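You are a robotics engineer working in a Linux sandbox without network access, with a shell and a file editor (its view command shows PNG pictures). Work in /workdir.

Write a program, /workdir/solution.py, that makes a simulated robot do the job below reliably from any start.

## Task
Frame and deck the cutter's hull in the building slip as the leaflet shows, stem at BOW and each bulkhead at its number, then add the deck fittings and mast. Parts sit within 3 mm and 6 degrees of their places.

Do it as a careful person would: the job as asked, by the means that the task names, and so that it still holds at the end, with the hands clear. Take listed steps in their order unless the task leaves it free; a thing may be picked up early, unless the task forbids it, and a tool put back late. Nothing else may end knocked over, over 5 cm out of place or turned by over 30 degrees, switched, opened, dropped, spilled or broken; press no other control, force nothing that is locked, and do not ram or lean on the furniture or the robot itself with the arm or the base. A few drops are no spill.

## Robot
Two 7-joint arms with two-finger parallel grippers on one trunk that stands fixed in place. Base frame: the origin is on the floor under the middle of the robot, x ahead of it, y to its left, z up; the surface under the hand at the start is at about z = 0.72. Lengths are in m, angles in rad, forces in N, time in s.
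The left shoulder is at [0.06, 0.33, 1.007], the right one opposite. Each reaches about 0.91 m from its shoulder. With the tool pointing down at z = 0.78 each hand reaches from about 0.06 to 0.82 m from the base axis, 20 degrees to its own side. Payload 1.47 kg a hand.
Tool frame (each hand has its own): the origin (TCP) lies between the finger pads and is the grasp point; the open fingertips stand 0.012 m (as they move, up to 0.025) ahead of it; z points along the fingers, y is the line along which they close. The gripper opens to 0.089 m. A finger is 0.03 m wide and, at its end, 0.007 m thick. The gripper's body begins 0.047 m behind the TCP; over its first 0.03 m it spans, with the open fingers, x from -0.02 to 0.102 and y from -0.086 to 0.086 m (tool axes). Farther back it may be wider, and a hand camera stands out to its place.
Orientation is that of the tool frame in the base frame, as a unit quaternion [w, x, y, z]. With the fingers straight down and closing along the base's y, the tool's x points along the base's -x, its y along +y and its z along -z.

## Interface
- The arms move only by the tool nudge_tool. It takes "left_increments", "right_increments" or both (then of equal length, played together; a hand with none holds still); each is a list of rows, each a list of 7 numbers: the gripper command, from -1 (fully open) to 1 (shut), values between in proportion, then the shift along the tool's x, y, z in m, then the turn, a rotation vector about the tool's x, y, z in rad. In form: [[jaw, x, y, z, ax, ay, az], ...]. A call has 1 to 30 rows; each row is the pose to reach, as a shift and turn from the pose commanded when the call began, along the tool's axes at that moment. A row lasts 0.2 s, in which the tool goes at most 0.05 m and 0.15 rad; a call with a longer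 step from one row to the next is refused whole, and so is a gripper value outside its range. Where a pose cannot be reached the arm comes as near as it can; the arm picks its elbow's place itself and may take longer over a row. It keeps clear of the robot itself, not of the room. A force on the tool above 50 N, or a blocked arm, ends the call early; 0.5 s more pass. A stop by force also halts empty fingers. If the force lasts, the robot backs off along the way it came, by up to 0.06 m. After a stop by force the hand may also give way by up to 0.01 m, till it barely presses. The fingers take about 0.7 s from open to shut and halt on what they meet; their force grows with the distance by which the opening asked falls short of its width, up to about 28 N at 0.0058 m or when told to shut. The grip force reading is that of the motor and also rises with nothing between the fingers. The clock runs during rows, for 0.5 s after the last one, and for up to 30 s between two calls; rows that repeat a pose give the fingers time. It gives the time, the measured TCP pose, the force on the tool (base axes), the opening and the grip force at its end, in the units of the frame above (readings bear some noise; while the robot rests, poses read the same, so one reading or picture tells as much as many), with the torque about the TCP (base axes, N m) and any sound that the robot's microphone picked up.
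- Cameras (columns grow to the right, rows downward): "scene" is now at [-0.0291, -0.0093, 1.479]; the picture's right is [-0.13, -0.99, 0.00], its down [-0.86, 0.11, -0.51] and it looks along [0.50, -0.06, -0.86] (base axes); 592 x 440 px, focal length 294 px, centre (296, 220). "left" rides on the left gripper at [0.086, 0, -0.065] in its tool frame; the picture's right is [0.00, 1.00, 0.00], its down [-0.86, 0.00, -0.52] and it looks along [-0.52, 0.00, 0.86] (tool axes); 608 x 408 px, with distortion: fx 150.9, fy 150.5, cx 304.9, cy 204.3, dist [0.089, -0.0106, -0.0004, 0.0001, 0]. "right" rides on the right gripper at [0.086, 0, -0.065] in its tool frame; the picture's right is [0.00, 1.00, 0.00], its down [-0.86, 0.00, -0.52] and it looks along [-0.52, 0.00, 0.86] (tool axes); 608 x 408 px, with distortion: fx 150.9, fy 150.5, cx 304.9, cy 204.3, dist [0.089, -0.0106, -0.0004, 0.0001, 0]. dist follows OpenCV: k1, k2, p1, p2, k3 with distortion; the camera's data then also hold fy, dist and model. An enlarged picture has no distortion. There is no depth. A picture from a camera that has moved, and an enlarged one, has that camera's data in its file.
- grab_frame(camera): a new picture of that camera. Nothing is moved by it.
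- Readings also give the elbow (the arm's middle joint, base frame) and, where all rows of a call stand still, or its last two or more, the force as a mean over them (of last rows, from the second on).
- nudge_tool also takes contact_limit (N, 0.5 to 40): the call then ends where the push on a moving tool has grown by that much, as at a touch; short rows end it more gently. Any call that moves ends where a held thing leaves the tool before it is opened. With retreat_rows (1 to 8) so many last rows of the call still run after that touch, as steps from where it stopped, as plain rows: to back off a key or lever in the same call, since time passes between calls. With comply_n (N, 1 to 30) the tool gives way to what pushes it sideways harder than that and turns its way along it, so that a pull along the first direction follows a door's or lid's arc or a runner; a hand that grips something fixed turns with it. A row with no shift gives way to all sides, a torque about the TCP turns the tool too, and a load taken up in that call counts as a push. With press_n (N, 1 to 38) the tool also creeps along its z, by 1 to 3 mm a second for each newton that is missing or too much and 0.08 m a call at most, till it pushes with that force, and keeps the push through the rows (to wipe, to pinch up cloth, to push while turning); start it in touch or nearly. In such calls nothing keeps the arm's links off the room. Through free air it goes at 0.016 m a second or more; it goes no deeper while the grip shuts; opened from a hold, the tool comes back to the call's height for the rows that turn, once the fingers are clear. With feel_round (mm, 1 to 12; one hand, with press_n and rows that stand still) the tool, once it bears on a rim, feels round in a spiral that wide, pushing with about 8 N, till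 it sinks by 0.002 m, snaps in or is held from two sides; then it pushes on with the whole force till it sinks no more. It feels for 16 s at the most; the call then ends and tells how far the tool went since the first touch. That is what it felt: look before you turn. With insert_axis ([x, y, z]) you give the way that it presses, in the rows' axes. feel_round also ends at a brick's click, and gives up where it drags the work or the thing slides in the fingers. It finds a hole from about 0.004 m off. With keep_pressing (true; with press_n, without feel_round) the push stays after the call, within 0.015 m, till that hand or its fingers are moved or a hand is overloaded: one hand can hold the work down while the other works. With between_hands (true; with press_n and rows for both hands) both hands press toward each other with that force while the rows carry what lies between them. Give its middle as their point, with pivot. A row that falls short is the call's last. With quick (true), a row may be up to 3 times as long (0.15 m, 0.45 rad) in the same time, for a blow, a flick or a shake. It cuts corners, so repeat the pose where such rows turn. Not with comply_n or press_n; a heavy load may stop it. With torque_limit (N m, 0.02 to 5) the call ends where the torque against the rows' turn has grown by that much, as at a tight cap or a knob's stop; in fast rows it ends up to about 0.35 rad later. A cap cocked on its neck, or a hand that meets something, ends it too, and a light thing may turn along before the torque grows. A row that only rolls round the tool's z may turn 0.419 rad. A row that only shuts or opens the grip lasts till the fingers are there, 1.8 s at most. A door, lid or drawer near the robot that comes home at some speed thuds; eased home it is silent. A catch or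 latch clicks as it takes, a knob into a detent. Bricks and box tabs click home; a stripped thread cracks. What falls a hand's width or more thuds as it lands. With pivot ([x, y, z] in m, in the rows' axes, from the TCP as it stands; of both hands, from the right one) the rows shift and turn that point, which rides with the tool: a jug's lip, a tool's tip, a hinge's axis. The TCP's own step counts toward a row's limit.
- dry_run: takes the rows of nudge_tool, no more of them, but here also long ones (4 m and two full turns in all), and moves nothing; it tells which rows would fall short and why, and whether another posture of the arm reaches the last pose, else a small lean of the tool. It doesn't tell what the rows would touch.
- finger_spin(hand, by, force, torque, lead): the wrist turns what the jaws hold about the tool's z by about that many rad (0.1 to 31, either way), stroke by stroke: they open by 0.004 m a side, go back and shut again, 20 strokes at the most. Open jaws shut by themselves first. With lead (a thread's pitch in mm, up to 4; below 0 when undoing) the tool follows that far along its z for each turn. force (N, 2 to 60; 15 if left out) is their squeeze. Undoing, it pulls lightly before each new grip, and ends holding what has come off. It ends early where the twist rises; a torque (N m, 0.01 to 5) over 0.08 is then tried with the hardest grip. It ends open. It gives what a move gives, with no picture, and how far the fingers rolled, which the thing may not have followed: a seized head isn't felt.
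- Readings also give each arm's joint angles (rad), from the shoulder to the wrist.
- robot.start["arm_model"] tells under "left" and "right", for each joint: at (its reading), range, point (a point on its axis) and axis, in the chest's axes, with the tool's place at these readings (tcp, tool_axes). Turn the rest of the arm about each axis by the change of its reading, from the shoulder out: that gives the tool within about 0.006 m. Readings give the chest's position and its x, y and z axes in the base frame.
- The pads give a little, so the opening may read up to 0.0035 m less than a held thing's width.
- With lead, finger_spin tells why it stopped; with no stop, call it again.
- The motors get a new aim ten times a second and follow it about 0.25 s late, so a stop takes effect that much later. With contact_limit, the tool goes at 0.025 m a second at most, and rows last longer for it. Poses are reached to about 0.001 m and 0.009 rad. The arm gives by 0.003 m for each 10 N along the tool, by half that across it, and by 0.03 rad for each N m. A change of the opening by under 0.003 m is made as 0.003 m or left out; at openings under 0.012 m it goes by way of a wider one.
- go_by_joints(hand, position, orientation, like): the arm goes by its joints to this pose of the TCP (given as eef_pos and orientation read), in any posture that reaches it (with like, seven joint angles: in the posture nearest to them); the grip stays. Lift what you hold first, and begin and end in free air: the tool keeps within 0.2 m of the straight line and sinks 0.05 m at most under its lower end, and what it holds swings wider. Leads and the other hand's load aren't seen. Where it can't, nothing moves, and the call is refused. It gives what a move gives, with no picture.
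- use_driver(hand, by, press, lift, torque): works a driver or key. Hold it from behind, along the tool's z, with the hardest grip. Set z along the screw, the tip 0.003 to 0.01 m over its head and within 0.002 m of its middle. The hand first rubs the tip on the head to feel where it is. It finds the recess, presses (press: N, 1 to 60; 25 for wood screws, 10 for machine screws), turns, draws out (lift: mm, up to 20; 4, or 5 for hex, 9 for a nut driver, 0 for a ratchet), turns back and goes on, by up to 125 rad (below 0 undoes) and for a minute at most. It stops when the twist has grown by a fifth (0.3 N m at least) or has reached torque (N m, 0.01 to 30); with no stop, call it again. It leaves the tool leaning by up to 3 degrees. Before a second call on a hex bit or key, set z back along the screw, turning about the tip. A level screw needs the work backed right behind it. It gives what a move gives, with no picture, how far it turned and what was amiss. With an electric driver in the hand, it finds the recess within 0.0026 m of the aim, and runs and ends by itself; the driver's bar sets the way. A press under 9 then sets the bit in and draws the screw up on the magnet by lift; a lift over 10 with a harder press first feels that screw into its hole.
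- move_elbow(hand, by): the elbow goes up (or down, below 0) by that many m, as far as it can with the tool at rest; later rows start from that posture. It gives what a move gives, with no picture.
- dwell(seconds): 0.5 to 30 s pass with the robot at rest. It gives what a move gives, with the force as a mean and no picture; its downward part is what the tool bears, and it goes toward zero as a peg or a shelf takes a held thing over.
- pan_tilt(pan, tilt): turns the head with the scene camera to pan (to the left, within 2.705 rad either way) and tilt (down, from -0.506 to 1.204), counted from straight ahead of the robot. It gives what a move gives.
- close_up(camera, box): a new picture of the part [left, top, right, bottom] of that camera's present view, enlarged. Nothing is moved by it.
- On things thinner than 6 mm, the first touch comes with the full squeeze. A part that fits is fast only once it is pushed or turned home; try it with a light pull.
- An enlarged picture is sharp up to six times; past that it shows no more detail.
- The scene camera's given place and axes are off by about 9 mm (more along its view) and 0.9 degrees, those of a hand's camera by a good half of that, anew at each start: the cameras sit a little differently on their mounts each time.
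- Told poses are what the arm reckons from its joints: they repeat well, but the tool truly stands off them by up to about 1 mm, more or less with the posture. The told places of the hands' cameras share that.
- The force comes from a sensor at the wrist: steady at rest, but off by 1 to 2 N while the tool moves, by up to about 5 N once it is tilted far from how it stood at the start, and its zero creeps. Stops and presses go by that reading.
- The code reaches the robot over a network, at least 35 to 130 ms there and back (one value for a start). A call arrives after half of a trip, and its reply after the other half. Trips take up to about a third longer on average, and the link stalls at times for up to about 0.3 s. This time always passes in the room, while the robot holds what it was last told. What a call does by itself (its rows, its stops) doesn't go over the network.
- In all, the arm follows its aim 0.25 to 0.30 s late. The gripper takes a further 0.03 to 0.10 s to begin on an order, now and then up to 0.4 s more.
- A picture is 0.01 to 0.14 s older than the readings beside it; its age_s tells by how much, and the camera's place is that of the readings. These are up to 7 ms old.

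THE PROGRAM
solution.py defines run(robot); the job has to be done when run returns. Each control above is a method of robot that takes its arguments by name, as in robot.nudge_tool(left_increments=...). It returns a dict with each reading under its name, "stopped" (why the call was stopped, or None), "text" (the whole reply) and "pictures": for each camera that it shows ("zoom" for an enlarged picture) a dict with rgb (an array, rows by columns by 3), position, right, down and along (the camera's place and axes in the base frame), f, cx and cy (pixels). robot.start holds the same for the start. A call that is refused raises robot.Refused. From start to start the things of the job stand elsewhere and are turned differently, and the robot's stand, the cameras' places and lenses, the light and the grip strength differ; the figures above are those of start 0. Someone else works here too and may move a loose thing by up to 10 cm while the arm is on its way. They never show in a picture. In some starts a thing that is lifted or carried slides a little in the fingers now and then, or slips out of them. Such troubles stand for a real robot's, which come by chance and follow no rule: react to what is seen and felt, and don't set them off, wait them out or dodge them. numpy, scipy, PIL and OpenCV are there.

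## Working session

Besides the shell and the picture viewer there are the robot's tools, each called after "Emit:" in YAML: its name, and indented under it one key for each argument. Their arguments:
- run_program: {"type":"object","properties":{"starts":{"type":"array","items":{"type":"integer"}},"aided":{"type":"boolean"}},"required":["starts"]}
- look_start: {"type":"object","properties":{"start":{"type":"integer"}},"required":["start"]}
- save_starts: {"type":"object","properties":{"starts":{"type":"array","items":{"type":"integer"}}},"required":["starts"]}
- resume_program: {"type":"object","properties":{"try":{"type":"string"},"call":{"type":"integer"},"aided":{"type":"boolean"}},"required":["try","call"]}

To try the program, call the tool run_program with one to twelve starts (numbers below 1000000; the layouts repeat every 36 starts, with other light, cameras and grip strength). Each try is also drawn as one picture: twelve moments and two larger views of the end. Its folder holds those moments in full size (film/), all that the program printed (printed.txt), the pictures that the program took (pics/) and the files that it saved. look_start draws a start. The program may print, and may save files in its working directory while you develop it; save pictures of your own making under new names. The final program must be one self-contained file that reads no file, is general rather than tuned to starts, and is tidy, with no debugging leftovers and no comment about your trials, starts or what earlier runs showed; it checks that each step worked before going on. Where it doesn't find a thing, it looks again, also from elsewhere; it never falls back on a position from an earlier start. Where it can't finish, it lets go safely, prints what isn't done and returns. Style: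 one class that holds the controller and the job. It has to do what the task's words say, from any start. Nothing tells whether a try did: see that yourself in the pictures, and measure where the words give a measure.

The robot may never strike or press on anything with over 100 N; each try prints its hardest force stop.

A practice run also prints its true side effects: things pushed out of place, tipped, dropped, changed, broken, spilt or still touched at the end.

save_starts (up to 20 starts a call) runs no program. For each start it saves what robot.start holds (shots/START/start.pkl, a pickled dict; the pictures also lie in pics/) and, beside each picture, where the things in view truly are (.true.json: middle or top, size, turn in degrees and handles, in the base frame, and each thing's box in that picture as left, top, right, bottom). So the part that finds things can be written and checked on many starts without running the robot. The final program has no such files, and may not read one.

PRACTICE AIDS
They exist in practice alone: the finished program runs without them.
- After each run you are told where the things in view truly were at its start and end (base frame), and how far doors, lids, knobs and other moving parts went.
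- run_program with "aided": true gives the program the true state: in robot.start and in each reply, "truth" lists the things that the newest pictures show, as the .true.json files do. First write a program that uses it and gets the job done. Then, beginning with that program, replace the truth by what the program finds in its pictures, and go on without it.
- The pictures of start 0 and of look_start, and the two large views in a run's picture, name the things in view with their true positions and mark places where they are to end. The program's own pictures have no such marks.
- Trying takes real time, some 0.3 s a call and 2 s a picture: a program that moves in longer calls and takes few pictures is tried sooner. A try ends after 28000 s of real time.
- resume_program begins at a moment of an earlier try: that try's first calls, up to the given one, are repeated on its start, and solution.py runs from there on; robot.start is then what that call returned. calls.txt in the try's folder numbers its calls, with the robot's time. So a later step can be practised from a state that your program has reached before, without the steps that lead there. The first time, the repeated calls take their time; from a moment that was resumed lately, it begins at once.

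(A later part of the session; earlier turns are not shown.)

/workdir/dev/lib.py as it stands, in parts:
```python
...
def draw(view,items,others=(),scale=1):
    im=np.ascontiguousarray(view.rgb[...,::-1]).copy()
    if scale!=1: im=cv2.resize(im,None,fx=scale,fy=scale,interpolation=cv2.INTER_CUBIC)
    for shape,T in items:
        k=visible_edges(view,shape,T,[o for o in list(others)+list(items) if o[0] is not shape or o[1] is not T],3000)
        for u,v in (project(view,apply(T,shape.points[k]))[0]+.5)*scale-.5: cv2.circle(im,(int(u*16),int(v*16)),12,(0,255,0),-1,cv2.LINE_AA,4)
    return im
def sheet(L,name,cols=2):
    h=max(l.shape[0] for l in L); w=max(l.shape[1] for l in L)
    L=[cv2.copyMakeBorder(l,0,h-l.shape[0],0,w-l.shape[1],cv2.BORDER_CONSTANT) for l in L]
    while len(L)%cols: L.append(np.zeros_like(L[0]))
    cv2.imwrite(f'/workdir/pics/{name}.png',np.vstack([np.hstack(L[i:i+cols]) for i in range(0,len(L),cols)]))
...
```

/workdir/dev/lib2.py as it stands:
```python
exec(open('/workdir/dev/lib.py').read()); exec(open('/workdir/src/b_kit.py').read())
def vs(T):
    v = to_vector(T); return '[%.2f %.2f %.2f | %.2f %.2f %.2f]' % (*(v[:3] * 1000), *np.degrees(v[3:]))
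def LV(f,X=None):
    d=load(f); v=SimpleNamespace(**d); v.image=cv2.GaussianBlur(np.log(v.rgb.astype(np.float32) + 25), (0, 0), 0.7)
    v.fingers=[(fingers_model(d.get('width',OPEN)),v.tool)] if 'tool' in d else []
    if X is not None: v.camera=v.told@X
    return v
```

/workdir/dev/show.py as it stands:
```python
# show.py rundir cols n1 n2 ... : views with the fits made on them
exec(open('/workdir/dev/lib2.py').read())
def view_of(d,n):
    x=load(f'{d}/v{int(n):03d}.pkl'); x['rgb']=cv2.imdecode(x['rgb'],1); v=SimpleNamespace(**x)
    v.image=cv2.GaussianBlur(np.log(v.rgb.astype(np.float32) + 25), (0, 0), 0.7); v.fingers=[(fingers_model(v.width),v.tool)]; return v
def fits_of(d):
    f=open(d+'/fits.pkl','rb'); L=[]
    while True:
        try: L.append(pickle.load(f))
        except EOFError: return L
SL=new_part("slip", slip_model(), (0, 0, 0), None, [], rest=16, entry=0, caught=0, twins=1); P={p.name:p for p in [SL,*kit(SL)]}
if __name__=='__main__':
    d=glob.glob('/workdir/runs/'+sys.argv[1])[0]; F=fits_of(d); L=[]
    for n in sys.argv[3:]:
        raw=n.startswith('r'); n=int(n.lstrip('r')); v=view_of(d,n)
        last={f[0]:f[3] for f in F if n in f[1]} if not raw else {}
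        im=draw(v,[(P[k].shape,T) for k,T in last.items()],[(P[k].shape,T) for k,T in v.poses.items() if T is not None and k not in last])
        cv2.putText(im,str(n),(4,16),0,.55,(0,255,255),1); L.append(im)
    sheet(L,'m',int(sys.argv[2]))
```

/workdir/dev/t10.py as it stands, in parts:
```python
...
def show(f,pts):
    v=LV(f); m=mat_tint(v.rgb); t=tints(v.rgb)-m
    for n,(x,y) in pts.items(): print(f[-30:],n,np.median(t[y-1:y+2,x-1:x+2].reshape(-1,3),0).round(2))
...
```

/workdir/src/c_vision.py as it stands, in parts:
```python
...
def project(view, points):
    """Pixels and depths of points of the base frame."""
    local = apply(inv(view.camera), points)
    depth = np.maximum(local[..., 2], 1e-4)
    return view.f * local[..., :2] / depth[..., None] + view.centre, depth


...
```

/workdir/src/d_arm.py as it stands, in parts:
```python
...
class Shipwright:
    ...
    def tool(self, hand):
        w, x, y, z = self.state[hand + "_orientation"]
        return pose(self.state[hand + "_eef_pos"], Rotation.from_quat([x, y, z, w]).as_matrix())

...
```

```bash
cd /workdir; for n in 0 8; do echo "#### $n"; grep -v identify runs/014_start$n/log.txt | head -70 | cut -c1-200; done
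```

```text
#### 0
  43   57.6 calibrated right [-0.47 -0.88 11.83 | 0.11 0.05 0.26] [449.58 -91.73 744.80 | 0.00 0.00 -89.82]
  72  104.6 calibrated left [4.24 -1.46 -2.29 | 0.64 -0.08 -0.24] [448.73 -92.05 744.51 | -0.00 -0.00 -90.11]
 113  190.5 make_out grating v[27, 28, 29] [241.72 -417.06 735.65 | -5.31 -26.86 -7.58] tilt 27 sh 0.34/0.31
 122  210.8 make_out grating v[30, 31, 32] [205.84 -427.63 737.40 | 0.50 37.27 175.17] tilt 24 sh 0.35/0.30
 137  235.1 make_out grating v[33, 34, 35] [468.27 456.82 753.17 | 53.76 -99.18 -139.06] tilt 78 sh 0.28/0.26
 147  252.8 make_out grating v[36, 37, 38] [176.92 550.91 751.71 | 35.35 107.17 103.50] tilt 92 sh 0.63/0.63
 148  260.7    SHORT left [-224.92 180.30 -20.40 | 0.14 0.09 -168.51] [253.60 109.81 837.90 | 93.47 -153.83 -0.00]
 151  262.9    SHORT left [-248.28 -144.39 -20.10 | 0.05 0.12 -99.86] [253.60 109.81 837.90 | 164.00 -74.18 -0.00]
 154  265.0    SHORT left [44.61 -283.72 -20.10 | -0.02 0.11 -31.10] [253.60 109.81 837.90 | 177.24 31.38 0.00]
 156  266.0 make_out companion v[39, 40, 41] [250.44 137.29 728.84 | -7.59 2.18 93.81] tilt 7 sh 0.56/0.52
 169  290.3 make_out companion v[42, 43, 44] [325.45 -460.34 736.94 | 38.07 20.25 -131.86] tilt 34 sh 0.32/0.28
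 183  316.0 make_out companion v[45, 46, 47] [509.31 141.18 724.94 | 10.61 11.50 -90.01] tilt 14 sh 0.41/0.33
 195  340.7 make_out companion v[48, 49, 50] [326.43 -465.49 734.85 | -18.48 -11.59 125.73] tilt 18 sh 0.27/0.24
 208  368.7 make_out windlass v[51, 52, 53] [255.55 105.93 732.25 | 4.67 22.89 -50.15] tilt 23 sh 0.39/0.35
 220  393.4 make_out windlass v[54, 55, 56] [309.60 -470.78 733.37 | -0.01 0.03 45.70] tilt 0 sh 0.86/0.85
 229  415.0 make_out skylight v[57, 58, 59] [223.75 -327.59 738.41 | 40.56 -16.69 -104.99] tilt 38 sh 0.14/0.10
 243  441.3 make_out skylight v[60, 61, 62] [231.31 281.25 736.26 | 43.21 -38.42 -143.82] tilt 43 sh 0.20/0.17
 254  464.9 make_out skylight v[63, 64, 65] [224.11 -380.35 735.41 | -79.47 27.65 149.84] tilt 58 sh 0.35/0.06
 265  486.1 make_out skylight v[66, 67, 68] [224.60 262.26 744.88 | 34.23 -53.41 -101.21] tilt 55 sh 0.17/0.08
 265  486.1 ===== keel
 267  486.1 PLAN keel left hold [10.00 0.00 66.63 | 180.00 0.00 0.00] final True leans 0 0 cpu 0.1
 274  500.6    fit keel v[69, 70] d [3.82 -0.19 -2.63 | -0.14 0.11 -0.14] sh 0.69/0.60 n 847 sd 0.08 0.15 0.12 0.13 0.08 0.04
 277  505.6    creep left 0.31 F [0.1 0.2 0.1] w 24.9
 279  508.4 !! the fingers did not close on the keel.
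 295  533.9 make_out keel v[71, 72, 73] [551.99 -97.78 728.33 | 4.13 -10.88 89.40] tilt 10 sh 0.39/0.34
 307  555.0 make_out keel v[75, 76, 77] [548.71 -177.50 734.76 | 4.04 -6.22 90.03] tilt 7 sh 0.43/0.36
 317  573.0 make_out keel v[78, 79, 80] [547.50 -92.16 728.33 | 0.10 -0.18 -90.05] tilt 0 sh 0.88/0.84
 319  573.0 PLAN keel right hold [10.00 -0.00 66.63 | 0.00 180.00 0.00] final True leans 0 0 cpu 0.1
 328  586.4    fit keel v[81, 82] d [0.12 -0.10 -0.47 | 0.00 -0.01 -0.04] sh 0.92/0.91 n 943 sd 0.07 0.15 0.08 0.13 0.07 0.04
 331  591.5    creep left 0.24 F [ 0.4 -0.5 -0.1] w 24.9
 333  595.3    creep left 0.43 F [ 0.3 -0.6 -1.2] w 4.7
 337  599.1    fit keel v[83] d [-0.46 0.08 0.31 | -0.03 0.30 0.06] sh 0.90/0.90 n 244 sd 0.13 0.31 0.11 0.25 0.09 0.03
 337  599.1    fit slip v[83] d [0.07 0.39 -0.68 | -0.74 -0.20 0.17] sh 0.88/0.88 n 140 sd 0.16 0.08 0.29 0.30 0.19 0.06
 342  605.7    STOP right stopped in row 9 (right hand): the force on the tool changed by as much as was asked; the commanded pose now lies on the row's line, as far along as the tool got F [ 0.7 -0.7
 342  605.7    creep left 5.58 F [ 0.7 -0.7  0.2] w 5.1
 353  620.4    fit slip v[84, 85] d [0.16 0.54 -0.66 | -0.11 -0.03 0.26] sh 0.83/0.78 n 621 sd 0.19 0.07 0.15 0.37 0.07 0.04
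 353  620.4    fit keel v[84, 85] d [0.06 -0.58 0.32 | -0.32 0.07 -0.03] sh 0.87/0.76 n 1055 sd 0.08 0.27 0.10 0.24 0.06 0.03
 353  620.4 CHECK keel True [0.06 -0.58 0.32 | -0.32 0.07 -0.03]
 353  620.4 ===== bulkhead 1
 355  620.4 PLAN bulkhead 1 right hold [-0.00 -26.00 4.63 | 127.28 127.28 0.00] final True leans 0 0 cpu 0.6
 363  631.8    fit bulkhead 1 v[86, 87] d [-0.07 -0.18 -1.50 | -0.37 0.21 0.21] sh 0.78/0.71 n 421 sd 0.02 0.02 0.04 0.07 0.06 0.05
 366  637.1    creep left 0.59 F [ 0.5 -0.4 -0.3] w 15.6
 368  641.5    creep left 0.57 F [ 0.3 -0.5 -0.8] w 4.7
 372  648.1    fit bulkhead 1 v[88] d [0.16 -0.14 0.28 | 0.01 -0.11 0.26] sh 0.87/0.87 n 114 sd 0.02 0.08 0.12 0.15 0.25 0.05
 372  648.1    fit keel v[88] d [-0.31 0.86 -0.33 | 0.42 0.01 0.27] sh 0.88/0.88 n 417 sd 0.13 0.19 0.24 0.13 0.13 0.05
 376  657.5    creep left 0.42 F [ 0.4 -0.8 -0.3] w 4.7
 384  669.1    fit keel v[89, 90] d [-0.02 0.65 -0.49 | 0.30 -0.15 0.29] sh 0.95/0.95 n 333 sd 0.07 0.13 0.18 0.06 0.07 0.03
 384  669.1    fit bulkhead 1 v[89, 90] d [-0.00 -0.22 -0.22 | -0.07 0.20 -0.28] sh 0.87/0.83 n 407 sd 0.02 0.02 0.04 0.06 0.05 0.04
 384  669.1 CHECK bulkhead 1 True [-0.00 -0.22 -0.22 | -0.07 0.20 -0.28]
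 384  669.1 ===== bulkhead 2
 386  669.1 PLAN bulkhead 2 right hold [-0.00 26.00 4.63 | 127.28 127.28 0.00] final True leans 2 0 cpu 0.6
 392  678.2    fit bulkhead 2 v[91, 92] d [4.04 4.61 3.98 | 0.59 -0.99 -0.75] sh 0.28/0.20 n 443 sd 0.03 0.04 0.06 0.09 0.07 0.05
 392  678.2 !! the bulkhead 2 is not where it was.
 405  697.4 make_out bulkhead 2 v[93, 94, 95] [503.31 125.23 778.41 | 11.56 21.24 -76.90] tilt 22 sh 0.38/0.32
 427  732.6 make_out bulkhead 2 v[97, 98, 99] [505.00 139.30 788.71 | -4.33 4.84 -84.35] tilt 6 sh 0.27/0.23
 438  751.1 make_out bulkhead 2 v[100, 101, 102] [501.64 143.05 783.13 | -0.99 -1.09 -90.12] tilt 1 sh 0.41/0.34
 447  767.8 make_out bulkhead 2 v[103, 104, 105] [523.88 142.66 783.63 | 1.61 -1.07 -90.46] tilt 2 sh 0.37/0.31
 498  836.4 make_out bulkhead 2 v[114, 115, 116] [525.24 142.77 782.42 | -0.03 0.45 90.07] tilt 0 sh 0.38/0.30
 507  852.5 make_out bulkhead 2 v[117, 118, 119] [503.09 142.86 782.53 | -0.53 0.72 -90.20] tilt 1 sh 0.47/0.40
 507  852.5 !! the bulkhead 2 was not found.
 561  926.8 make_out bulkhead 2 v[128, 129, 130] [503.85 142.09 784.14 | -2.59 1.82 -88.80] tilt 3 sh 0.35/0.29
 571  944.4 make_out bulkhead 2 v[131, 132, 133] [522.85 142.80 783.28 | 0.42 -1.14 89.84] tilt 1 sh 0.43/0.31
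 616 1007.8 make_out bulkhead 2 v[142, 143, 144] [503.54 142.34 784.20 | -2.76 0.76 -89.22] tilt 3 sh 0.35/0.26
 627 1025.6 make_out bulkhead 2 v[145, 146, 147] [501.92 142.98 783.10 | -1.60 -0.72 -90.24] tilt 2 sh 0.44/0.38
 636 1042.0 make_out bulkhead 2 v[148, 149, 150] [532.85 183.53 782.33 | -0.10 -12.96 19.69] tilt 13 sh 0.29/0.23
 681 1105.6 make_out bulkhead 2 v[159, 160, 161] [501.90 142.79 783.08 | -2.01 -0.57 -90.15] tilt 2 sh 0.39/0.33
 690 1122.5 make_out bulkhead 2 v[162, 163, 164] [502.05 142.93 782.97 | -1.54 -0.99 -90.26] tilt 2 sh 0.42/0.34
 690 1122.5 !! the bulkhead 2 was not found.
 733 1185.1 make_out bulkhead 2 v[173, 174, 175] [504.17 142.86 783.05 | -1.00 0.03 -90.19] tilt 1 sh 0.35/0.33
 742 1201.6 make_out bulkhead 2 v[176, 177, 178] [501.84 142.78 782.84 | -1.50 -0.83 -90.20] tilt 2 sh 0.43/0.38
#### 8
  32   45.3 calibrated right [0.82 3.10 -14.37 | 0.60 -0.12 -0.24] [499.50 -141.47 744.92 | 0.00 0.00 -89.84]
  57   86.8 calibrated left [-0.24 7.39 -1.34 | 0.25 -0.01 0.08] [500.02 -141.02 745.07 | 0.00 0.00 -89.87]
  99  175.4 make_out grating v[24, 25, 26] [354.74 -543.42 734.10 | -0.03 0.24 32.50] tilt 0 sh 0.93/0.90
 108  195.9 make_out companion v[27, 28, 29] [311.68 -103.19 734.27 | -0.24 -0.07 31.59] tilt 0 sh 0.89/0.80
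 119  219.7 make_out windlass v[30, 31, 32] [474.77 -399.38 733.68 | 0.02 -0.02 90.20] tilt 0 sh 0.83/0.79
 131  249.1 make_out skylight v[33, 34, 35] [280.57 133.07 730.59 | -29.40 -4.59 157.28] tilt 21 sh 0.70/0.42
 131  249.1 ===== keel
 136  261.4 PLAN keel right hold [10.00 -0.00 66.63 | 0.00 180.00 0.00] final True leans 1 0 cpu 0.1
 142  270.5    fit keel v[36, 37] d [0.11 0.68 -4.67 | 0.09 -0.54 0.12] sh 0.92/0.91 n 971 sd 0.07 0.15 0.09 0.13 0.08 0.04
 145  275.7    creep left 0.52 F [ 0.3  0.  -0.1] w 24.8
 147  279.6    creep left 0.26 F [ 0.   0.1 -1.1] w 4.8
 152  284.3    fit keel v[38] d [4.17 0.45 -1.40 | 0.63 -3.16 0.19] sh 0.53/0.53 n 358 sd 0.14 0.29 0.15 0.25 0.15 0.04
 152  284.3    fit slip v[38] d [0.31 -0.37 -0.20 | -1.72 -0.11 0.01] sh 0.85/0.85 n 145 sd 0.19 0.09 0.36 0.35 0.20 0.06
 157  289.0    fit keel v[39] d [1.20 0.26 0.20 | 0.29 -2.01 0.25] sh 0.52/0.52 n 300 sd 0.17 0.32 0.17 0.28 0.14 0.05
 157  289.0    fit slip v[39] d [0.28 -1.07 0.08 | 1.49 -0.05 0.07] sh 0.77/0.77 n 180 sd 0.22 0.10 0.41 0.38 0.21 0.07
 162  293.7    fit keel v[40] d [2.61 0.83 -2.66 | 0.82 -2.55 -0.44] sh 0.60/0.60 n 328 sd 0.20 0.32 0.21 0.27 0.19 0.05
 162  293.7    fit slip v[40] d [0.39 -0.89 -0.19 | -0.50 -0.03 -0.01] sh 0.90/0.90 n 144 sd 0.20 0.10 0.39 0.40 0.20 0.06
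 167  298.4    fit keel v[41] d [3.02 -1.21 -2.70 | -1.21 -1.73 0.19] sh 0.71/0.71 n 350 sd 0.13 0.30 0.17 0.26 0.27 0.04
 167  298.4    fit slip v[41] d [0.48 -0.97 -0.23 | -1.56 -0.04 0.08] sh 0.91/0.91 n 150 sd 0.20 0.10 0.41 0.37 0.21 0.06
 172  303.9    STOP right stopped in row 3 (right hand): the force on the tool changed by as much as was asked; the commanded pose now lies on the row's line, as far along as the tool got F [-0.7 -0.1
 172  303.9    creep left 22.31 F [-0.7 -0.1 -1. ] w 4.8
 176  307.2    fit keel v[42] d [1.96 -0.72 -0.01 | -0.73 -1.18 -0.15] sh 0.63/0.63 n 323 sd 0.13 0.38 0.16 0.32 0.26 0.04
 176  307.2    fit slip v[42] d [0.33 -1.15 -0.34 | -0.67 -0.03 0.01] sh 0.88/0.88 n 144 sd 0.20 0.11 0.42 0.42 0.21 0.07
 181  312.8    STOP right stopped in row 4 (right hand): the force on the tool changed by as much as was asked; the commanded pose now lies on the row's line, as far along as the tool got F [ 0.4 -0.3
 181  312.8    creep left 16.28 F [ 0.4 -0.3  0. ] w 5.3
 186  317.4    fit keel v[43] d [-1.39 -0.08 -0.02 | -0.08 1.54 0.01] sh 0.71/0.71 n 298 sd 0.11 0.41 0.15 0.34 0.23 0.04
 186  317.4    fit slip v[43] d [0.55 -1.06 -0.26 | -0.53 0.02 -0.01] sh 0.87/0.87 n 143 sd 0.20 0.11 0.41 0.44 0.20 0.07
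 191  322.9    STOP right stopped in row 3 (right hand): the force on the tool changed by as much as was asked; the commanded pose now lies on the row's line, as far along as the tool got F [-0.7 -0.3
 191  322.9    creep left 17.59 F [-0.7 -0.3 -0.8] w 5.3
 197  328.4    fit keel v[44] d [-0.74 -0.30 0.19 | -0.09 0.71 0.14] sh 0.69/0.69 n 304 sd 0.12 0.40 0.16 0.33 0.23 0.04
 197  328.4    fit slip v[44] d [0.15 -1.11 -0.19 | -0.05 -0.00 0.00] sh 0.88/0.88 n 146 sd 0.20 0.11 0.42 0.42 0.21 0.07
 202  333.8    STOP right stopped in row 2 (right hand): the force on the tool changed by as much as was asked; the commanded pose now lies on the row's line, as far along as the tool got F [-1.2 -0.6
 202  333.8    creep left 22.29 F [-1.2 -0.6 -0.4] w 4.8
 206  337.1    fit keel v[45] d [0.64 -0.18 -0.19 | -0.19 -0.63 -0.02] sh 0.70/0.70 n 298 sd 0.12 0.39 0.17 0.32 0.26 0.04
 206  337.1    fit slip v[45] d [0.33 -0.92 -0.19 | -0.04 -0.02 -0.01] sh 0.87/0.87 n 144 sd 0.20 0.11 0.41 0.44 0.21 0.07
 211  342.9    STOP right stopped in row 5 (right hand): the force on the tool changed by as much as was asked; the commanded pose now lies on the row's line, as far along as the tool got F [-0.7 -1.4
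 211  342.9    creep left 15.15 F [-0.7 -1.4  0.1] w 5.3
 215  346.4    fit keel v[46] d [-2.56 -0.13 -1.65 | -0.09 1.87 0.06] sh 0.69/0.69 n 302 sd 0.12 0.42 0.17 0.35 0.26 0.04
 215  346.4    fit slip v[46] d [0.09 -1.45 -0.20 | 1.48 -0.05 -0.07] sh 0.85/0.85 n 171 sd 0.21 0.10 0.36 0.46 0.14 0.06
 219  350.1    fit keel v[47] d [-0.09 0.16 -0.50 | 0.11 -0.20 -0.22] sh 0.72/0.72 n 306 sd 0.11 0.40 0.17 0.33 0.20 0.04
 219  350.1    fit slip v[47] d [0.12 -0.55 -0.08 | -2.48 -0.05 -0.03] sh 0.78/0.78 n 168 sd 0.21 0.10 0.43 0.42 0.21 0.07
 223  353.7    fit keel v[48] d [0.11 -0.04 -0.33 | -0.07 -0.71 0.12] sh 0.73/0.73 n 302 sd 0.11 0.39 0.16 0.32 0.25 0.04
 223  353.7    fit slip v[48] d [0.20 -0.77 -0.26 | -1.38 -0.10 0.04] sh 0.87/0.87 n 147 sd 0.20 0.10 0.41 0.41 0.21 0.06
 226  357.7    STOP right stopped in row 6 (right hand): the force on the tool changed by as much as was asked; the commanded pose now lies on the row's line, as far along as the tool got F [-0.4 -0.4
 226  357.7    creep left 13.11 F [-0.4 -0.4  0.7] w 4.8
 227  358.9 !! the keel does not go in.
 227  358.9 !! ck (most recent call last):
  File "solution.py", line 1452, in run
    try: main(w)
         ~~~~^^^
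  File "solution.py", line 1455, in main
    def main(w): w.build()
                 ~~~~~~~^^
  File "solution.py", line 1362, in build
    self.install(part)
    ~~~~~~~~~~~~^^^^^^
  File "solution.py", line 1436, in install
    s.say('=====', part.name); s.dump(); Shipwright.install(s, part)
                                         ~~~~~~~~~~~~~~~~~~^^^^^^^^^
  File "solution.py", line 1346, in install
    self.put(hand, berth)
    ~~~~~~~~^^^^^^^^^^^^^
  File "solution.py", line 1321, in put
    raise Setback(f"the {part.name} does not go in")
<run_path>.Setback: the keel does not go in
```

```bash
cd /workdir; for n in 15 29; do echo "#### $n"; grep -v "identify.*bulk" runs/014_start$n/log.txt | head -70 | cut -c1-200; done
```

```text
#### 15
  32   44.6 calibrated right [-3.99 2.83 -2.04 | 0.22 -0.07 -0.08] [650.97 -141.65 745.07 | 0.00 0.00 -89.79]
  61   92.0 calibrated left [-0.32 -2.76 0.44 | 0.45 0.19 -0.04] [650.30 -142.07 744.72 | -0.00 -0.00 -90.04]
  62   95.4    SHORT left [-17.02 63.15 5.10 | 13.16 23.42 -57.84] [588.42 -14.75 1029.00 | 180.00 0.00 0.00]
  91  130.4 identify keel -> ('keel', '[748.13 -141.27 728.80 | 0.47 0.58 -89.73]')
  91  130.4 identify fore deck -> ('fore deck', '[663.19 -511.93 745.99 | -0.02 0.24 0.20]')
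  91  130.4 identify aft deck -> ('aft deck', '[507.77 -352.95 746.12 | -0.52 0.23 -89.77]')
  91  130.4 identify port stringer -> ('port stringer', '[520.43 -82.07 747.37 | -0.62 0.57 -89.93]')
  91  130.4 identify starboard stringer -> ('starboard stringer', '[558.40 -82.11 747.40 | -0.29 0.18 -89.93]')
  91  130.4 identify mast -> ('mast', '[736.09 -397.54 731.42 | 1.54 0.36 -40.24]')
  91  130.4 identify transom -> ('transom', '[715.30 93.37 783.63 | -1.09 -0.21 -90.02]')
 100  174.7 make_out grating v[24, 25, 26] [461.24 -588.27 731.59 | 13.40 3.49 -29.71] tilt 14 sh 0.96/0.95
 110  195.5 make_out companion v[27, 28, 29] [437.12 -42.44 732.70 | -25.18 -12.88 124.14] tilt 23 sh 0.86/0.84
 123  220.8 make_out windlass v[30, 31, 32] [413.50 -484.03 731.76 | 138.21 16.43 -101.16] tilt 108 sh 0.84/0.83
 135  248.8 make_out skylight v[33, 34, 35] [467.18 90.65 733.66 | 0.25 -0.18 75.18] tilt 0 sh 0.85/0.75
 135  248.8 ===== keel
 141  261.6 PLAN keel right hold [10.00 -0.00 66.63 | 0.00 180.00 0.00] final True leans 1 0 cpu 0.1
 150  273.6    fit keel v[36, 37] d [0.02 0.06 0.45 | -0.02 -0.64 -0.02] sh 0.88/0.87 n 903 sd 0.07 0.15 0.09 0.14 0.07 0.03
 153  278.7    creep left 0.39 F [ 0.6  0.1 -0.6] w 24.8
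 155  282.3    creep left 0.37 F [ 0.5  0.1 -1.5] w 5.2
 159  285.9    fit keel v[38] d [0.22 -0.16 -0.11 | 0.10 0.10 0.18] sh 0.86/0.86 n 163 sd 0.19 0.31 0.14 0.26 0.13 0.05
 159  285.9    fit slip v[38] d [-0.13 0.14 -0.33 | -0.61 -0.06 0.22] sh 0.84/0.84 n 147 sd 0.18 0.09 0.34 0.38 0.20 0.06
 162  290.2    STOP right stopped in row 7 (right hand): the force on the tool changed by as much as was asked; the commanded pose now lies on the row's line, as far along as the tool got F [ 0.3  0.1
 162  290.2    creep left 10.13 F [ 0.3  0.1 -1.4] w 5.2
 166  293.8    fit keel v[39] d [-0.32 -0.10 -0.01 | -0.20 0.57 0.02] sh 0.87/0.87 n 157 sd 0.18 0.39 0.13 0.33 0.12 0.05
 166  293.8    fit slip v[39] d [-0.24 0.26 -0.24 | -0.64 -0.08 0.27] sh 0.85/0.85 n 145 sd 0.17 0.08 0.34 0.36 0.20 0.06
 171  300.6    creep left 0.47 F [ 0.7  0.  -1.5] w 5.2
 179  312.0    fit slip v[40, 41] d [-0.38 0.14 -0.02 | 0.03 -0.01 0.26] sh 0.87/0.83 n 665 sd 0.20 0.07 0.15 0.37 0.07 0.04
 179  312.0    fit keel v[40, 41] d [-0.33 0.08 0.41 | 0.11 -0.07 0.04] sh 0.88/0.83 n 1071 sd 0.08 0.28 0.12 0.25 0.07 0.04
 179  312.0 CHECK keel True [-0.33 0.08 0.41 | 0.11 -0.07 0.04]
 179  312.0 ===== bulkhead 1
 181  312.0 PLAN bulkhead 1 right hold [-0.00 -29.27 4.20 | -119.27 -119.27 -15.70] final True leans 15 15 cpu 0.6
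 187  321.2    fit bulkhead 1 v[42, 43] d [-0.25 0.38 -0.33 | -0.33 0.44 0.37] sh 0.71/0.71 n 426 sd 0.02 0.02 0.06 0.08 0.06 0.04
 190  326.4    creep left 0.50 F [ 0.5 -0.2 -0.6] w 16.4
 192  330.8    creep left 0.26 F [ 0.4 -0.3 -0.9] w 4.8
 197  338.1    fit bulkhead 1 v[44] d [-0.43 0.18 -0.05 | 0.78 0.16 -0.04] sh 0.89/0.89 n 78 sd 0.03 0.05 0.22 0.30 0.25 0.05
 197  338.1    fit keel v[44] d [-0.52 -0.02 -0.20 | -0.02 -0.04 0.25] sh 0.91/0.91 n 360 sd 0.15 0.14 0.29 0.11 0.15 0.04
 203  349.5    creep left 0.51 F [ 0.4 -0.1 -0.1] w 4.8
 213  363.1    fit keel v[45, 46] d [-0.10 -0.16 -0.35 | 0.04 -0.10 0.28] sh 0.94/0.88 n 321 sd 0.13 0.11 0.30 0.06 0.11 0.03
 213  363.1    fit bulkhead 1 v[45, 46] d [0.18 0.22 0.18 | -0.10 0.00 0.08] sh 0.81/0.74 n 386 sd 0.03 0.02 0.05 0.08 0.06 0.05
 213  363.1 CHECK bulkhead 1 True [0.18 0.22 0.18 | -0.10 0.00 0.08]
 213  363.1 ===== bulkhead 2
 219  371.0 PLAN bulkhead 2 left hold [-0.00 -26.00 4.63 | 127.28 127.28 0.00] final False leans 0 0 cpu 1.1
 225  380.1    fit bulkhead 2 v[47, 48] d [-0.51 -0.22 -1.77 | -0.28 0.06 -0.15] sh 0.80/0.75 n 457 sd 0.03 0.03 0.05 0.08 0.06 0.04
 228  385.4    creep left 0.65 F [-0.8 -0.2 -0.7] w 16.0
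 230  390.0    creep left 0.60 F [-0.8 -0.1 -0.9] w 5.2
 233  395.1    fit bulkhead 2 v[49] d [-0.06 1.15 -3.45 | -2.66 -0.13 -0.14] sh 0.77/0.77 n 136 sd 0.02 0.09 0.17 0.21 0.29 0.05
 233  395.1    fit keel v[49] d [0.36 -0.46 -1.08 | 0.10 0.21 -0.04] sh 0.85/0.85 n 268 sd 0.14 0.25 0.26 0.22 0.12 0.07
 236  397.7    fit bulkhead 2 v[50] d [0.02 0.19 0.78 | -1.82 -0.07 0.05] sh 0.79/0.79 n 138 sd 0.02 0.08 0.16 0.20 0.28 0.04
 236  397.7    fit keel v[50] d [0.43 -0.60 -1.07 | 0.07 0.16 -0.02] sh 0.91/0.91 n 254 sd 0.16 0.26 0.27 0.22 0.13 0.07
 239  404.5    STOP left stopped in row 20 (left hand): the force on the tool changed by as much as was asked; the commanded pose now lies on the row's line, as far along as the tool got F [-0.6  0.5 
 239  404.5    creep left 24.77 F [-0.6  0.5 -0.5] w 4.8
 243  409.3    fit bulkhead 2 v[51] d [0.02 0.10 0.32 | -0.59 0.07 0.06] sh 0.80/0.80 n 138 sd 0.02 0.07 0.15 0.20 0.28 0.04
 243  409.3    fit keel v[51] d [0.70 -0.10 -0.92 | 0.03 0.06 0.01] sh 0.89/0.89 n 250 sd 0.18 0.25 0.28 0.22 0.15 0.07
 246  413.3    STOP left stopped in row 6 (left hand): the force on the tool changed by as much as was asked; the commanded pose now lies on the row's line, as far along as the tool got F [-0.5  0.4 -
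 246  413.3    creep left 52.83 F [-0.5  0.4 -0.5] w 4.8
 251  417.9    fit bulkhead 2 v[52] d [0.01 0.02 -0.03 | 1.05 0.05 0.02] sh 0.82/0.82 n 138 sd 0.02 0.07 0.15 0.19 0.28 0.04
 251  417.9    fit keel v[52] d [0.99 -0.55 -0.58 | 0.09 0.07 -0.04] sh 0.89/0.89 n 250 sd 0.18 0.25 0.28 0.22 0.15 0.07
 256  426.7    STOP left stopped in row 20 (left hand): the force on the tool changed by as much as was asked; the commanded pose now lies on the row's line, as far along as the tool got F [-0.5  0.  
 256  426.7    creep left 25.22 F [-0.5  0.  -0.7] w 4.8
 261  432.3    fit bulkhead 2 v[53] d [-0.06 0.01 0.05 | -0.24 0.01 -0.15] sh 0.78/0.78 n 138 sd 0.02 0.07 0.15 0.19 0.29 0.04
 261  432.3    fit keel v[53] d [0.81 -0.40 -0.95 | 0.07 0.11 -0.11] sh 0.89/0.89 n 252 sd 0.17 0.25 0.28 0.22 0.14 0.07
 265  440.1    STOP left stopped in row 20 (left hand): the force on the tool changed by as much as was asked; the commanded pose now lies on the row's line, as far along as the tool got F [-0.7  0.5 
 265  440.1    creep left 24.64 F [-0.7  0.5 -0.6] w 4.8
 271  446.8    fit bulkhead 2 v[54] d [0.06 -0.01 -0.02 | -0.03 0.01 0.14] sh 0.82/0.82 n 138 sd 0.02 0.07 0.15 0.19 0.28 0.04
 271  446.8    fit keel v[54] d [0.96 -0.32 -0.98 | 0.04 0.08 -0.04] sh 0.92/0.92 n 251 sd 0.18 0.25 0.28 0.22 0.14 0.07
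 274  453.7    STOP left stopped in row 20 (left hand): the force on the tool changed by as much as was asked; the commanded pose now lies on the row's line, as far along as the tool got F [-0.5  0.3 
 274  453.7    creep left 25.82 F [-0.5  0.3 -0.3] w 4.8
 279  459.3    fit bulkhead 2 v[55] d [-0.00 -0.01 -0.01 | 0.07 -0.10 -0.01] sh 0.87/0.87 n 138 sd 0.02 0.07 0.15 0.19 0.28 0.04
 279  459.3    fit keel v[55] d [1.01 -0.11 -0.94 | 0.10 0.11 -0.05] sh 0.89/0.89 n 252 sd 0.18 0.25 0.28 0.21 0.15 0.07
 282  466.1    STOP left stopped in row 20 (left hand): the force on the tool changed by as much as was asked; the commanded pose now lies on the row's line, as far along as the tool got F [-0.3  0.2 
#### 29
  29   41.7 calibrated right [-0.29 3.40 10.15 | 0.42 -0.08 -0.27] [499.32 -241.75 744.67 | -0.00 -0.00 -90.08]
  57   88.4 calibrated left [3.79 -0.80 3.05 | 0.27 0.10 -0.35] [500.10 -241.84 744.27 | -0.00 -0.00 -90.01]
  91  133.7 identify keel -> [597.59 -238.00 729.00 | 0.00 0.00 89.94]
  91  133.7 identify keel -> ('keel', '[593.31 -271.25 729.00 | 1.18 0.36 -89.86]')
  91  133.7 identify fore deck -> ('fore deck', '[511.80 -610.98 747.03 | -0.06 0.08 -0.10]')
  91  133.7 identify aft deck -> ('aft deck', '[356.93 -452.54 747.61 | 0.16 -0.11 -90.12]')
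  91  133.7 identify port stringer -> ('port stringer', '[407.83 -181.93 747.29 | -0.90 1.12 -90.02]')
  91  133.7 identify starboard stringer -> ('starboard stringer', '[369.66 -181.75 747.03 | -0.99 1.01 -89.96]')
  91  133.7 identify mast -> ('mast', '[584.63 -503.13 731.78 | -0.68 -0.29 -71.88]')
  91  133.7 identify transom -> ('transom', '[594.32 -136.48 783.06 | -0.02 -0.06 -0.13]')
 103  181.1 make_out grating v[24, 25, 26] [336.90 -570.17 734.03 | 0.16 -0.01 -81.04] tilt 0 sh 0.90/0.87
 114  204.0 make_out companion v[27, 28, 29] [311.67 -268.31 734.08 | -0.05 0.11 13.70] tilt 0 sh 0.89/0.85
 126  228.4 make_out windlass v[30, 31, 32] [474.77 -499.35 733.95 | 0.10 0.06 89.85] tilt 0 sh 0.81/0.79
 135  247.4 make_out skylight v[33, 34, 35] [332.56 -66.20 734.41 | 0.02 0.22 20.99] tilt 0 sh 0.98/0.97
 135  247.4 ===== keel
 137  247.4 PLAN keel right hold [10.00 -0.00 66.63 | 0.00 180.00 0.00] final True leans 1 0 cpu 0.1
 145  264.8    fit keel v[36, 37] d [2.70 2.73 1.15 | -2.10 -0.65 -0.35] sh 0.51/0.45 n 938 sd 0.10 0.17 0.11 0.15 0.10 0.04
 145  264.8 !! the keel is not where it was.
 155  281.8 make_out keel v[38, 39, 40] [597.44 -371.78 729.59 | 0.18 0.05 89.86] tilt 0 sh 0.71/0.65
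 157  281.8 PLAN keel right hold [10.00 0.00 66.63 | 180.00 0.00 0.00] final True leans 0 0 cpu 0.1
 163  292.9    fit keel v[41, 42] d [0.08 -0.74 0.25 | -0.28 0.05 0.03] sh 0.90/0.89 n 938 sd 0.09 0.16 0.13 0.14 0.09 0.04
 166  298.0    creep left 0.57 F [ 0.4 -0.1 -0.3] w 24.7
 168  301.8    creep left 0.52 F [ 0.5 -0.2 -1.2] w 4.7
 172  311.4    fit keel v[43] d [1.66 -0.07 -0.03 | 0.03 -3.30 0.07] sh 0.80/0.80 n 304 sd 0.16 0.34 0.13 0.28 0.10 0.04
 172  311.4    fit slip v[43] d [-0.49 -0.33 0.87 | -0.59 0.02 0.07] sh 0.91/0.91 n 125 sd 0.13 0.08 0.24 0.28 0.12 0.04
 175  314.1    fit keel v[44] d [1.05 -0.02 -0.89 | 0.04 -0.87 0.07] sh 0.80/0.80 n 308 sd 0.16 0.32 0.13 0.26 0.11 0.04
 175  314.1    fit slip v[44] d [-0.04 -0.51 1.04 | 0.47 0.07 -0.04] sh 0.95/0.95 n 124 sd 0.15 0.07 0.24 0.26 0.12 0.04
 178  319.2    STOP right stopped in row 10 (right hand): the force on the tool changed by as much as was asked; the commanded pose now lies on the row's line, as far along as the tool got F [0.1 0.6 
 178  319.2    creep left 2.03 F [0.1 0.6 0.2] w 4.7
 187  331.5    fit slip v[45, 46] d [-0.05 -0.56 1.14 | 0.01 0.03 -0.08] sh 0.85/0.79 n 618 sd 0.16 0.07 0.15 0.33 0.06 0.03
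 187  331.5    fit keel v[45, 46] d [1.32 0.26 2.89 | -0.19 -1.92 -0.07] sh 0.81/0.80 n 976 sd 0.09 0.26 0.16 0.22 0.08 0.04
 187  331.5 CHECK keel False [1.32 0.26 2.89 | -0.19 -1.92 -0.07]
 189  331.5 PLAN keel right hold [10.00 0.00 66.63 | 180.00 0.00 0.00] final True leans 2 0 cpu 0.0
 195  339.9    fit keel v[47, 48] d [0.07 -0.88 1.00 | -0.38 -0.23 0.00] sh 0.84/0.81 n 923 sd 0.09 0.22 0.13 0.18 0.09 0.04
 199  345.9    creep left 0.53 F [ 0.3 -0.3 -0.2] w 24.7
 201  349.7    creep left 0.70 F [ 0.5  0.1 -1.4] w 4.7
 204  351.9    fit keel v[49] d [-1.14 -0.10 -0.21 | 0.04 0.70 0.10] sh 0.81/0.81 n 299 sd 0.15 0.34 0.13 0.28 0.10 0.04
 204  351.9    fit slip v[49] d [-0.53 -0.23 1.30 | -0.70 0.18 -0.10] sh 0.86/0.86 n 132 sd 0.13 0.08 0.27 0.30 0.14 0.04
 207  357.0    STOP right stopped in row 10 (right hand): the force on the tool changed by as much as was asked; the commanded pose now lies on the row's line, as far along as the tool got F [ 0.2  0.
 207  357.0    creep left 2.25 F [ 0.2  0.  -0.2] w 4.7
 216  369.3    fit slip v[50, 51] d [-0.16 -0.57 1.00 | -0.28 0.05 -0.05] sh 0.85/0.77 n 667 sd 0.17 0.07 0.15 0.35 0.07 0.03
 216  369.3    fit keel v[50, 51] d [1.31 0.34 3.08 | 0.04 -1.88 -0.12] sh 0.80/0.80 n 1028 sd 0.10 0.25 0.17 0.22 0.08 0.04
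 216  369.3 CHECK keel False [1.31 0.34 3.08 | 0.04 -1.88 -0.12]
 218  369.3 PLAN keel right hold [10.00 0.00 66.63 | 180.00 0.00 0.00] final True leans 2 0 cpu 0.1
 224  377.9    fit keel v[52, 53] d [0.26 -0.69 0.63 | -0.34 -0.30 0.05] sh 0.86/0.86 n 925 sd 0.09 0.22 0.12 0.19 0.08 0.04
 229  384.4    creep left 0.40 F [ 0.6 -0.1 -0.3] w 24.4
 231  388.1    creep left 0.90 F [ 0.3  0.3 -1.5] w 4.7
 234  392.0    fit keel v[54] d [-0.81 -0.06 -0.18 | 0.04 0.31 0.06] sh 0.83/0.83 n 300 sd 0.16 0.34 0.13 0.28 0.11 0.04
 234  392.0    fit slip v[54] d [-0.28 -0.39 0.55 | 0.01 -0.05 0.01] sh 0.83/0.83 n 122 sd 0.13 0.09 0.24 0.32 0.12 0.05
 239  399.2    STOP right stopped in row 10 (right hand): the force on the tool changed by as much as was asked; the commanded pose now lies on the row's line, as far along as the tool got F [-0.1  0.
 239  399.2    creep left 2.46 F [-0.1  0.3 -0.2] w 4.7
 248  411.8    fit slip v[55, 56] d [-0.11 -0.39 0.91 | -0.26 0.06 -0.09] sh 0.88/0.83 n 666 sd 0.17 0.07 0.16 0.35 0.07 0.03
 248  411.8    fit keel v[55, 56] d [1.46 0.34 3.31 | 0.23 -1.73 -0.07] sh 0.79/0.77 n 1032 sd 0.10 0.26 0.16 0.22 0.09 0.04
 248  411.8 CHECK keel False [1.46 0.34 3.31 | 0.23 -1.73 -0.07]
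 250  411.8 PLAN keel right hold [10.00 0.00 66.63 | 180.00 0.00 0.00] final True leans 2 0 cpu 0.1
 256  420.3    fit keel v[57, 58] d [0.10 -0.86 0.32 | -0.48 -0.31 0.01] sh 0.85/0.84 n 913 sd 0.09 0.22 0.12 0.18 0.08 0.04
 260  426.4    creep left 0.40 F [ 0.3  0.  -0.6] w 25.5
 262  430.2    creep left 0.38 F [ 0.2  0.1 -1.4] w 4.7
 265  432.5    fit keel v[59] d [-0.85 -0.11 0.28 | -0.07 0.54 0.05] sh 0.79/0.79 n 298 sd 0.17 0.34 0.14 0.28 0.12 0.04
 265  432.5    fit slip v[59] d [-0.46 -0.60 1.35 | 0.59 0.27 0.01] sh 0.87/0.87 n 130 sd 0.13 0.08 0.25 0.31 0.13 0.04
 268  437.7    STOP right stopped in row 10 (right hand): the force on the tool changed by as much as was asked; the commanded pose now lies on the row's line, as far along as the tool got F [0.  0.1 
 268  437.7    creep left 2.22 F [0.  0.1 0.1] w 4.7
 279  452.5    fit slip v[60, 61] d [-0.08 -0.42 1.03 | -0.20 0.05 -0.08] sh 0.86/0.79 n 666 sd 0.16 0.07 0.15 0.35 0.06 0.03
 279  452.5    fit keel v[60, 61] d [1.33 0.29 3.01 | 0.45 -1.40 -0.07] sh 0.73/0.66 n 994 sd 0.09 0.28 0.14 0.24 0.07 0.04
 279  452.5 CHECK keel False [1.33 0.29 3.01 | 0.45 -1.40 -0.07]
 279  452.5 !! Traceback (most recent call last):
  File "solution.py", line 1452, in run
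    try: main(w)
         ~~~~^^^
  File "solution.py", line 1455, in main
```

```bash
cd /workdir; python3 dev/show.py 014_start8 3 36 37 38 41 42 48; cp pics/m.png pics/a.png; python3 dev/show.py 014_start15 3 47 48 49 50 51 55
```

```text
(no output)
```

View /workdir/pics/a.png

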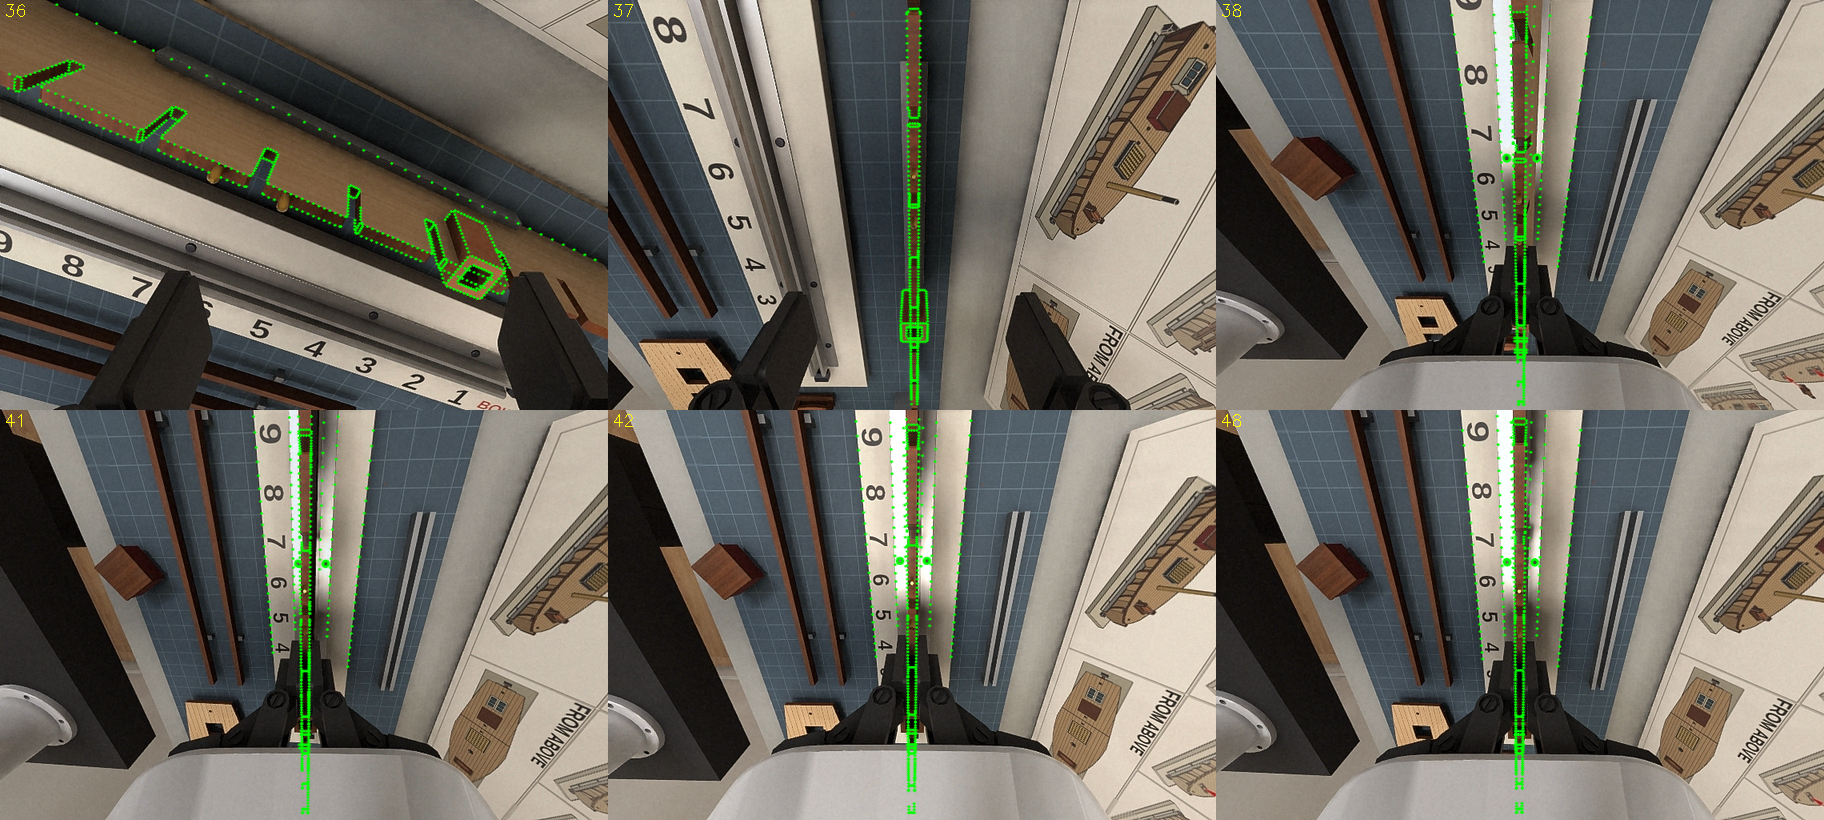

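View /workdir/pics/m.png

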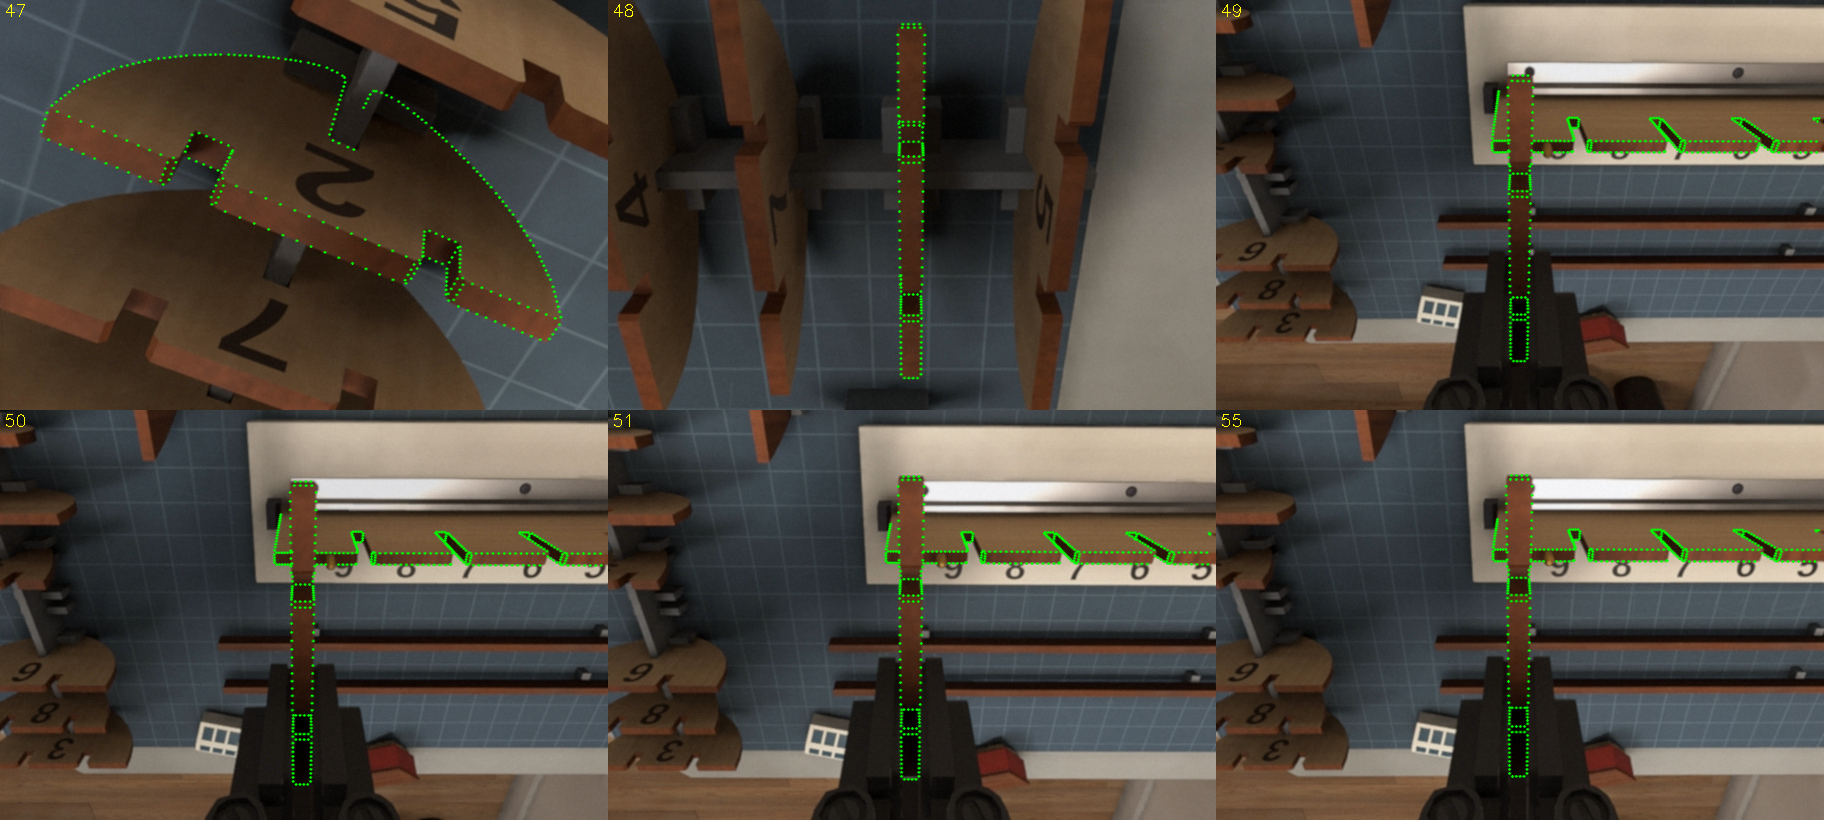

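```bash
cd /workdir; cat > dev/t16.py <<'E'
exec(open('/workdir/dev/show.py').read().split("if __name__")[0])
L=[]
for d,n,name in (('014_start0',83,'keel'),('014_start15',38,'keel'),('014_start8',38,'keel'),('014_start8',41,'keel'),('014_start29',43,'keel'),('014_start0',88,'bulkhead 1'),('014_start15',49,'bulkhead 2'),('014_start15',55,'bulkhead 2')):
    d='/workdir/runs/'+d; v=view_of(d,n); f=[f for f in fits_of(d) if f[0]==name and f[1]==[n]][0]
    u=int(project(v,v.tool[:3,3])[0][0]); sl=slice(3*(u-18),3*(u+18))
    a=cv2.resize(np.ascontiguousarray(v.rgb[...,::-1]),None,fx=3,fy=3,interpolation=cv2.INTER_CUBIC)
    a=(255*(a/255.)**.6).astype(np.uint8)
    L+= [np.hstack([a[:,sl],draw(v,[(P[name].shape,f[2])],scale=3)[:,sl],np.zeros((len(a),10,3),np.uint8)])]
sheet(L,'m',8)
E
python3 dev/t16.py
```

```text
(no output)
```

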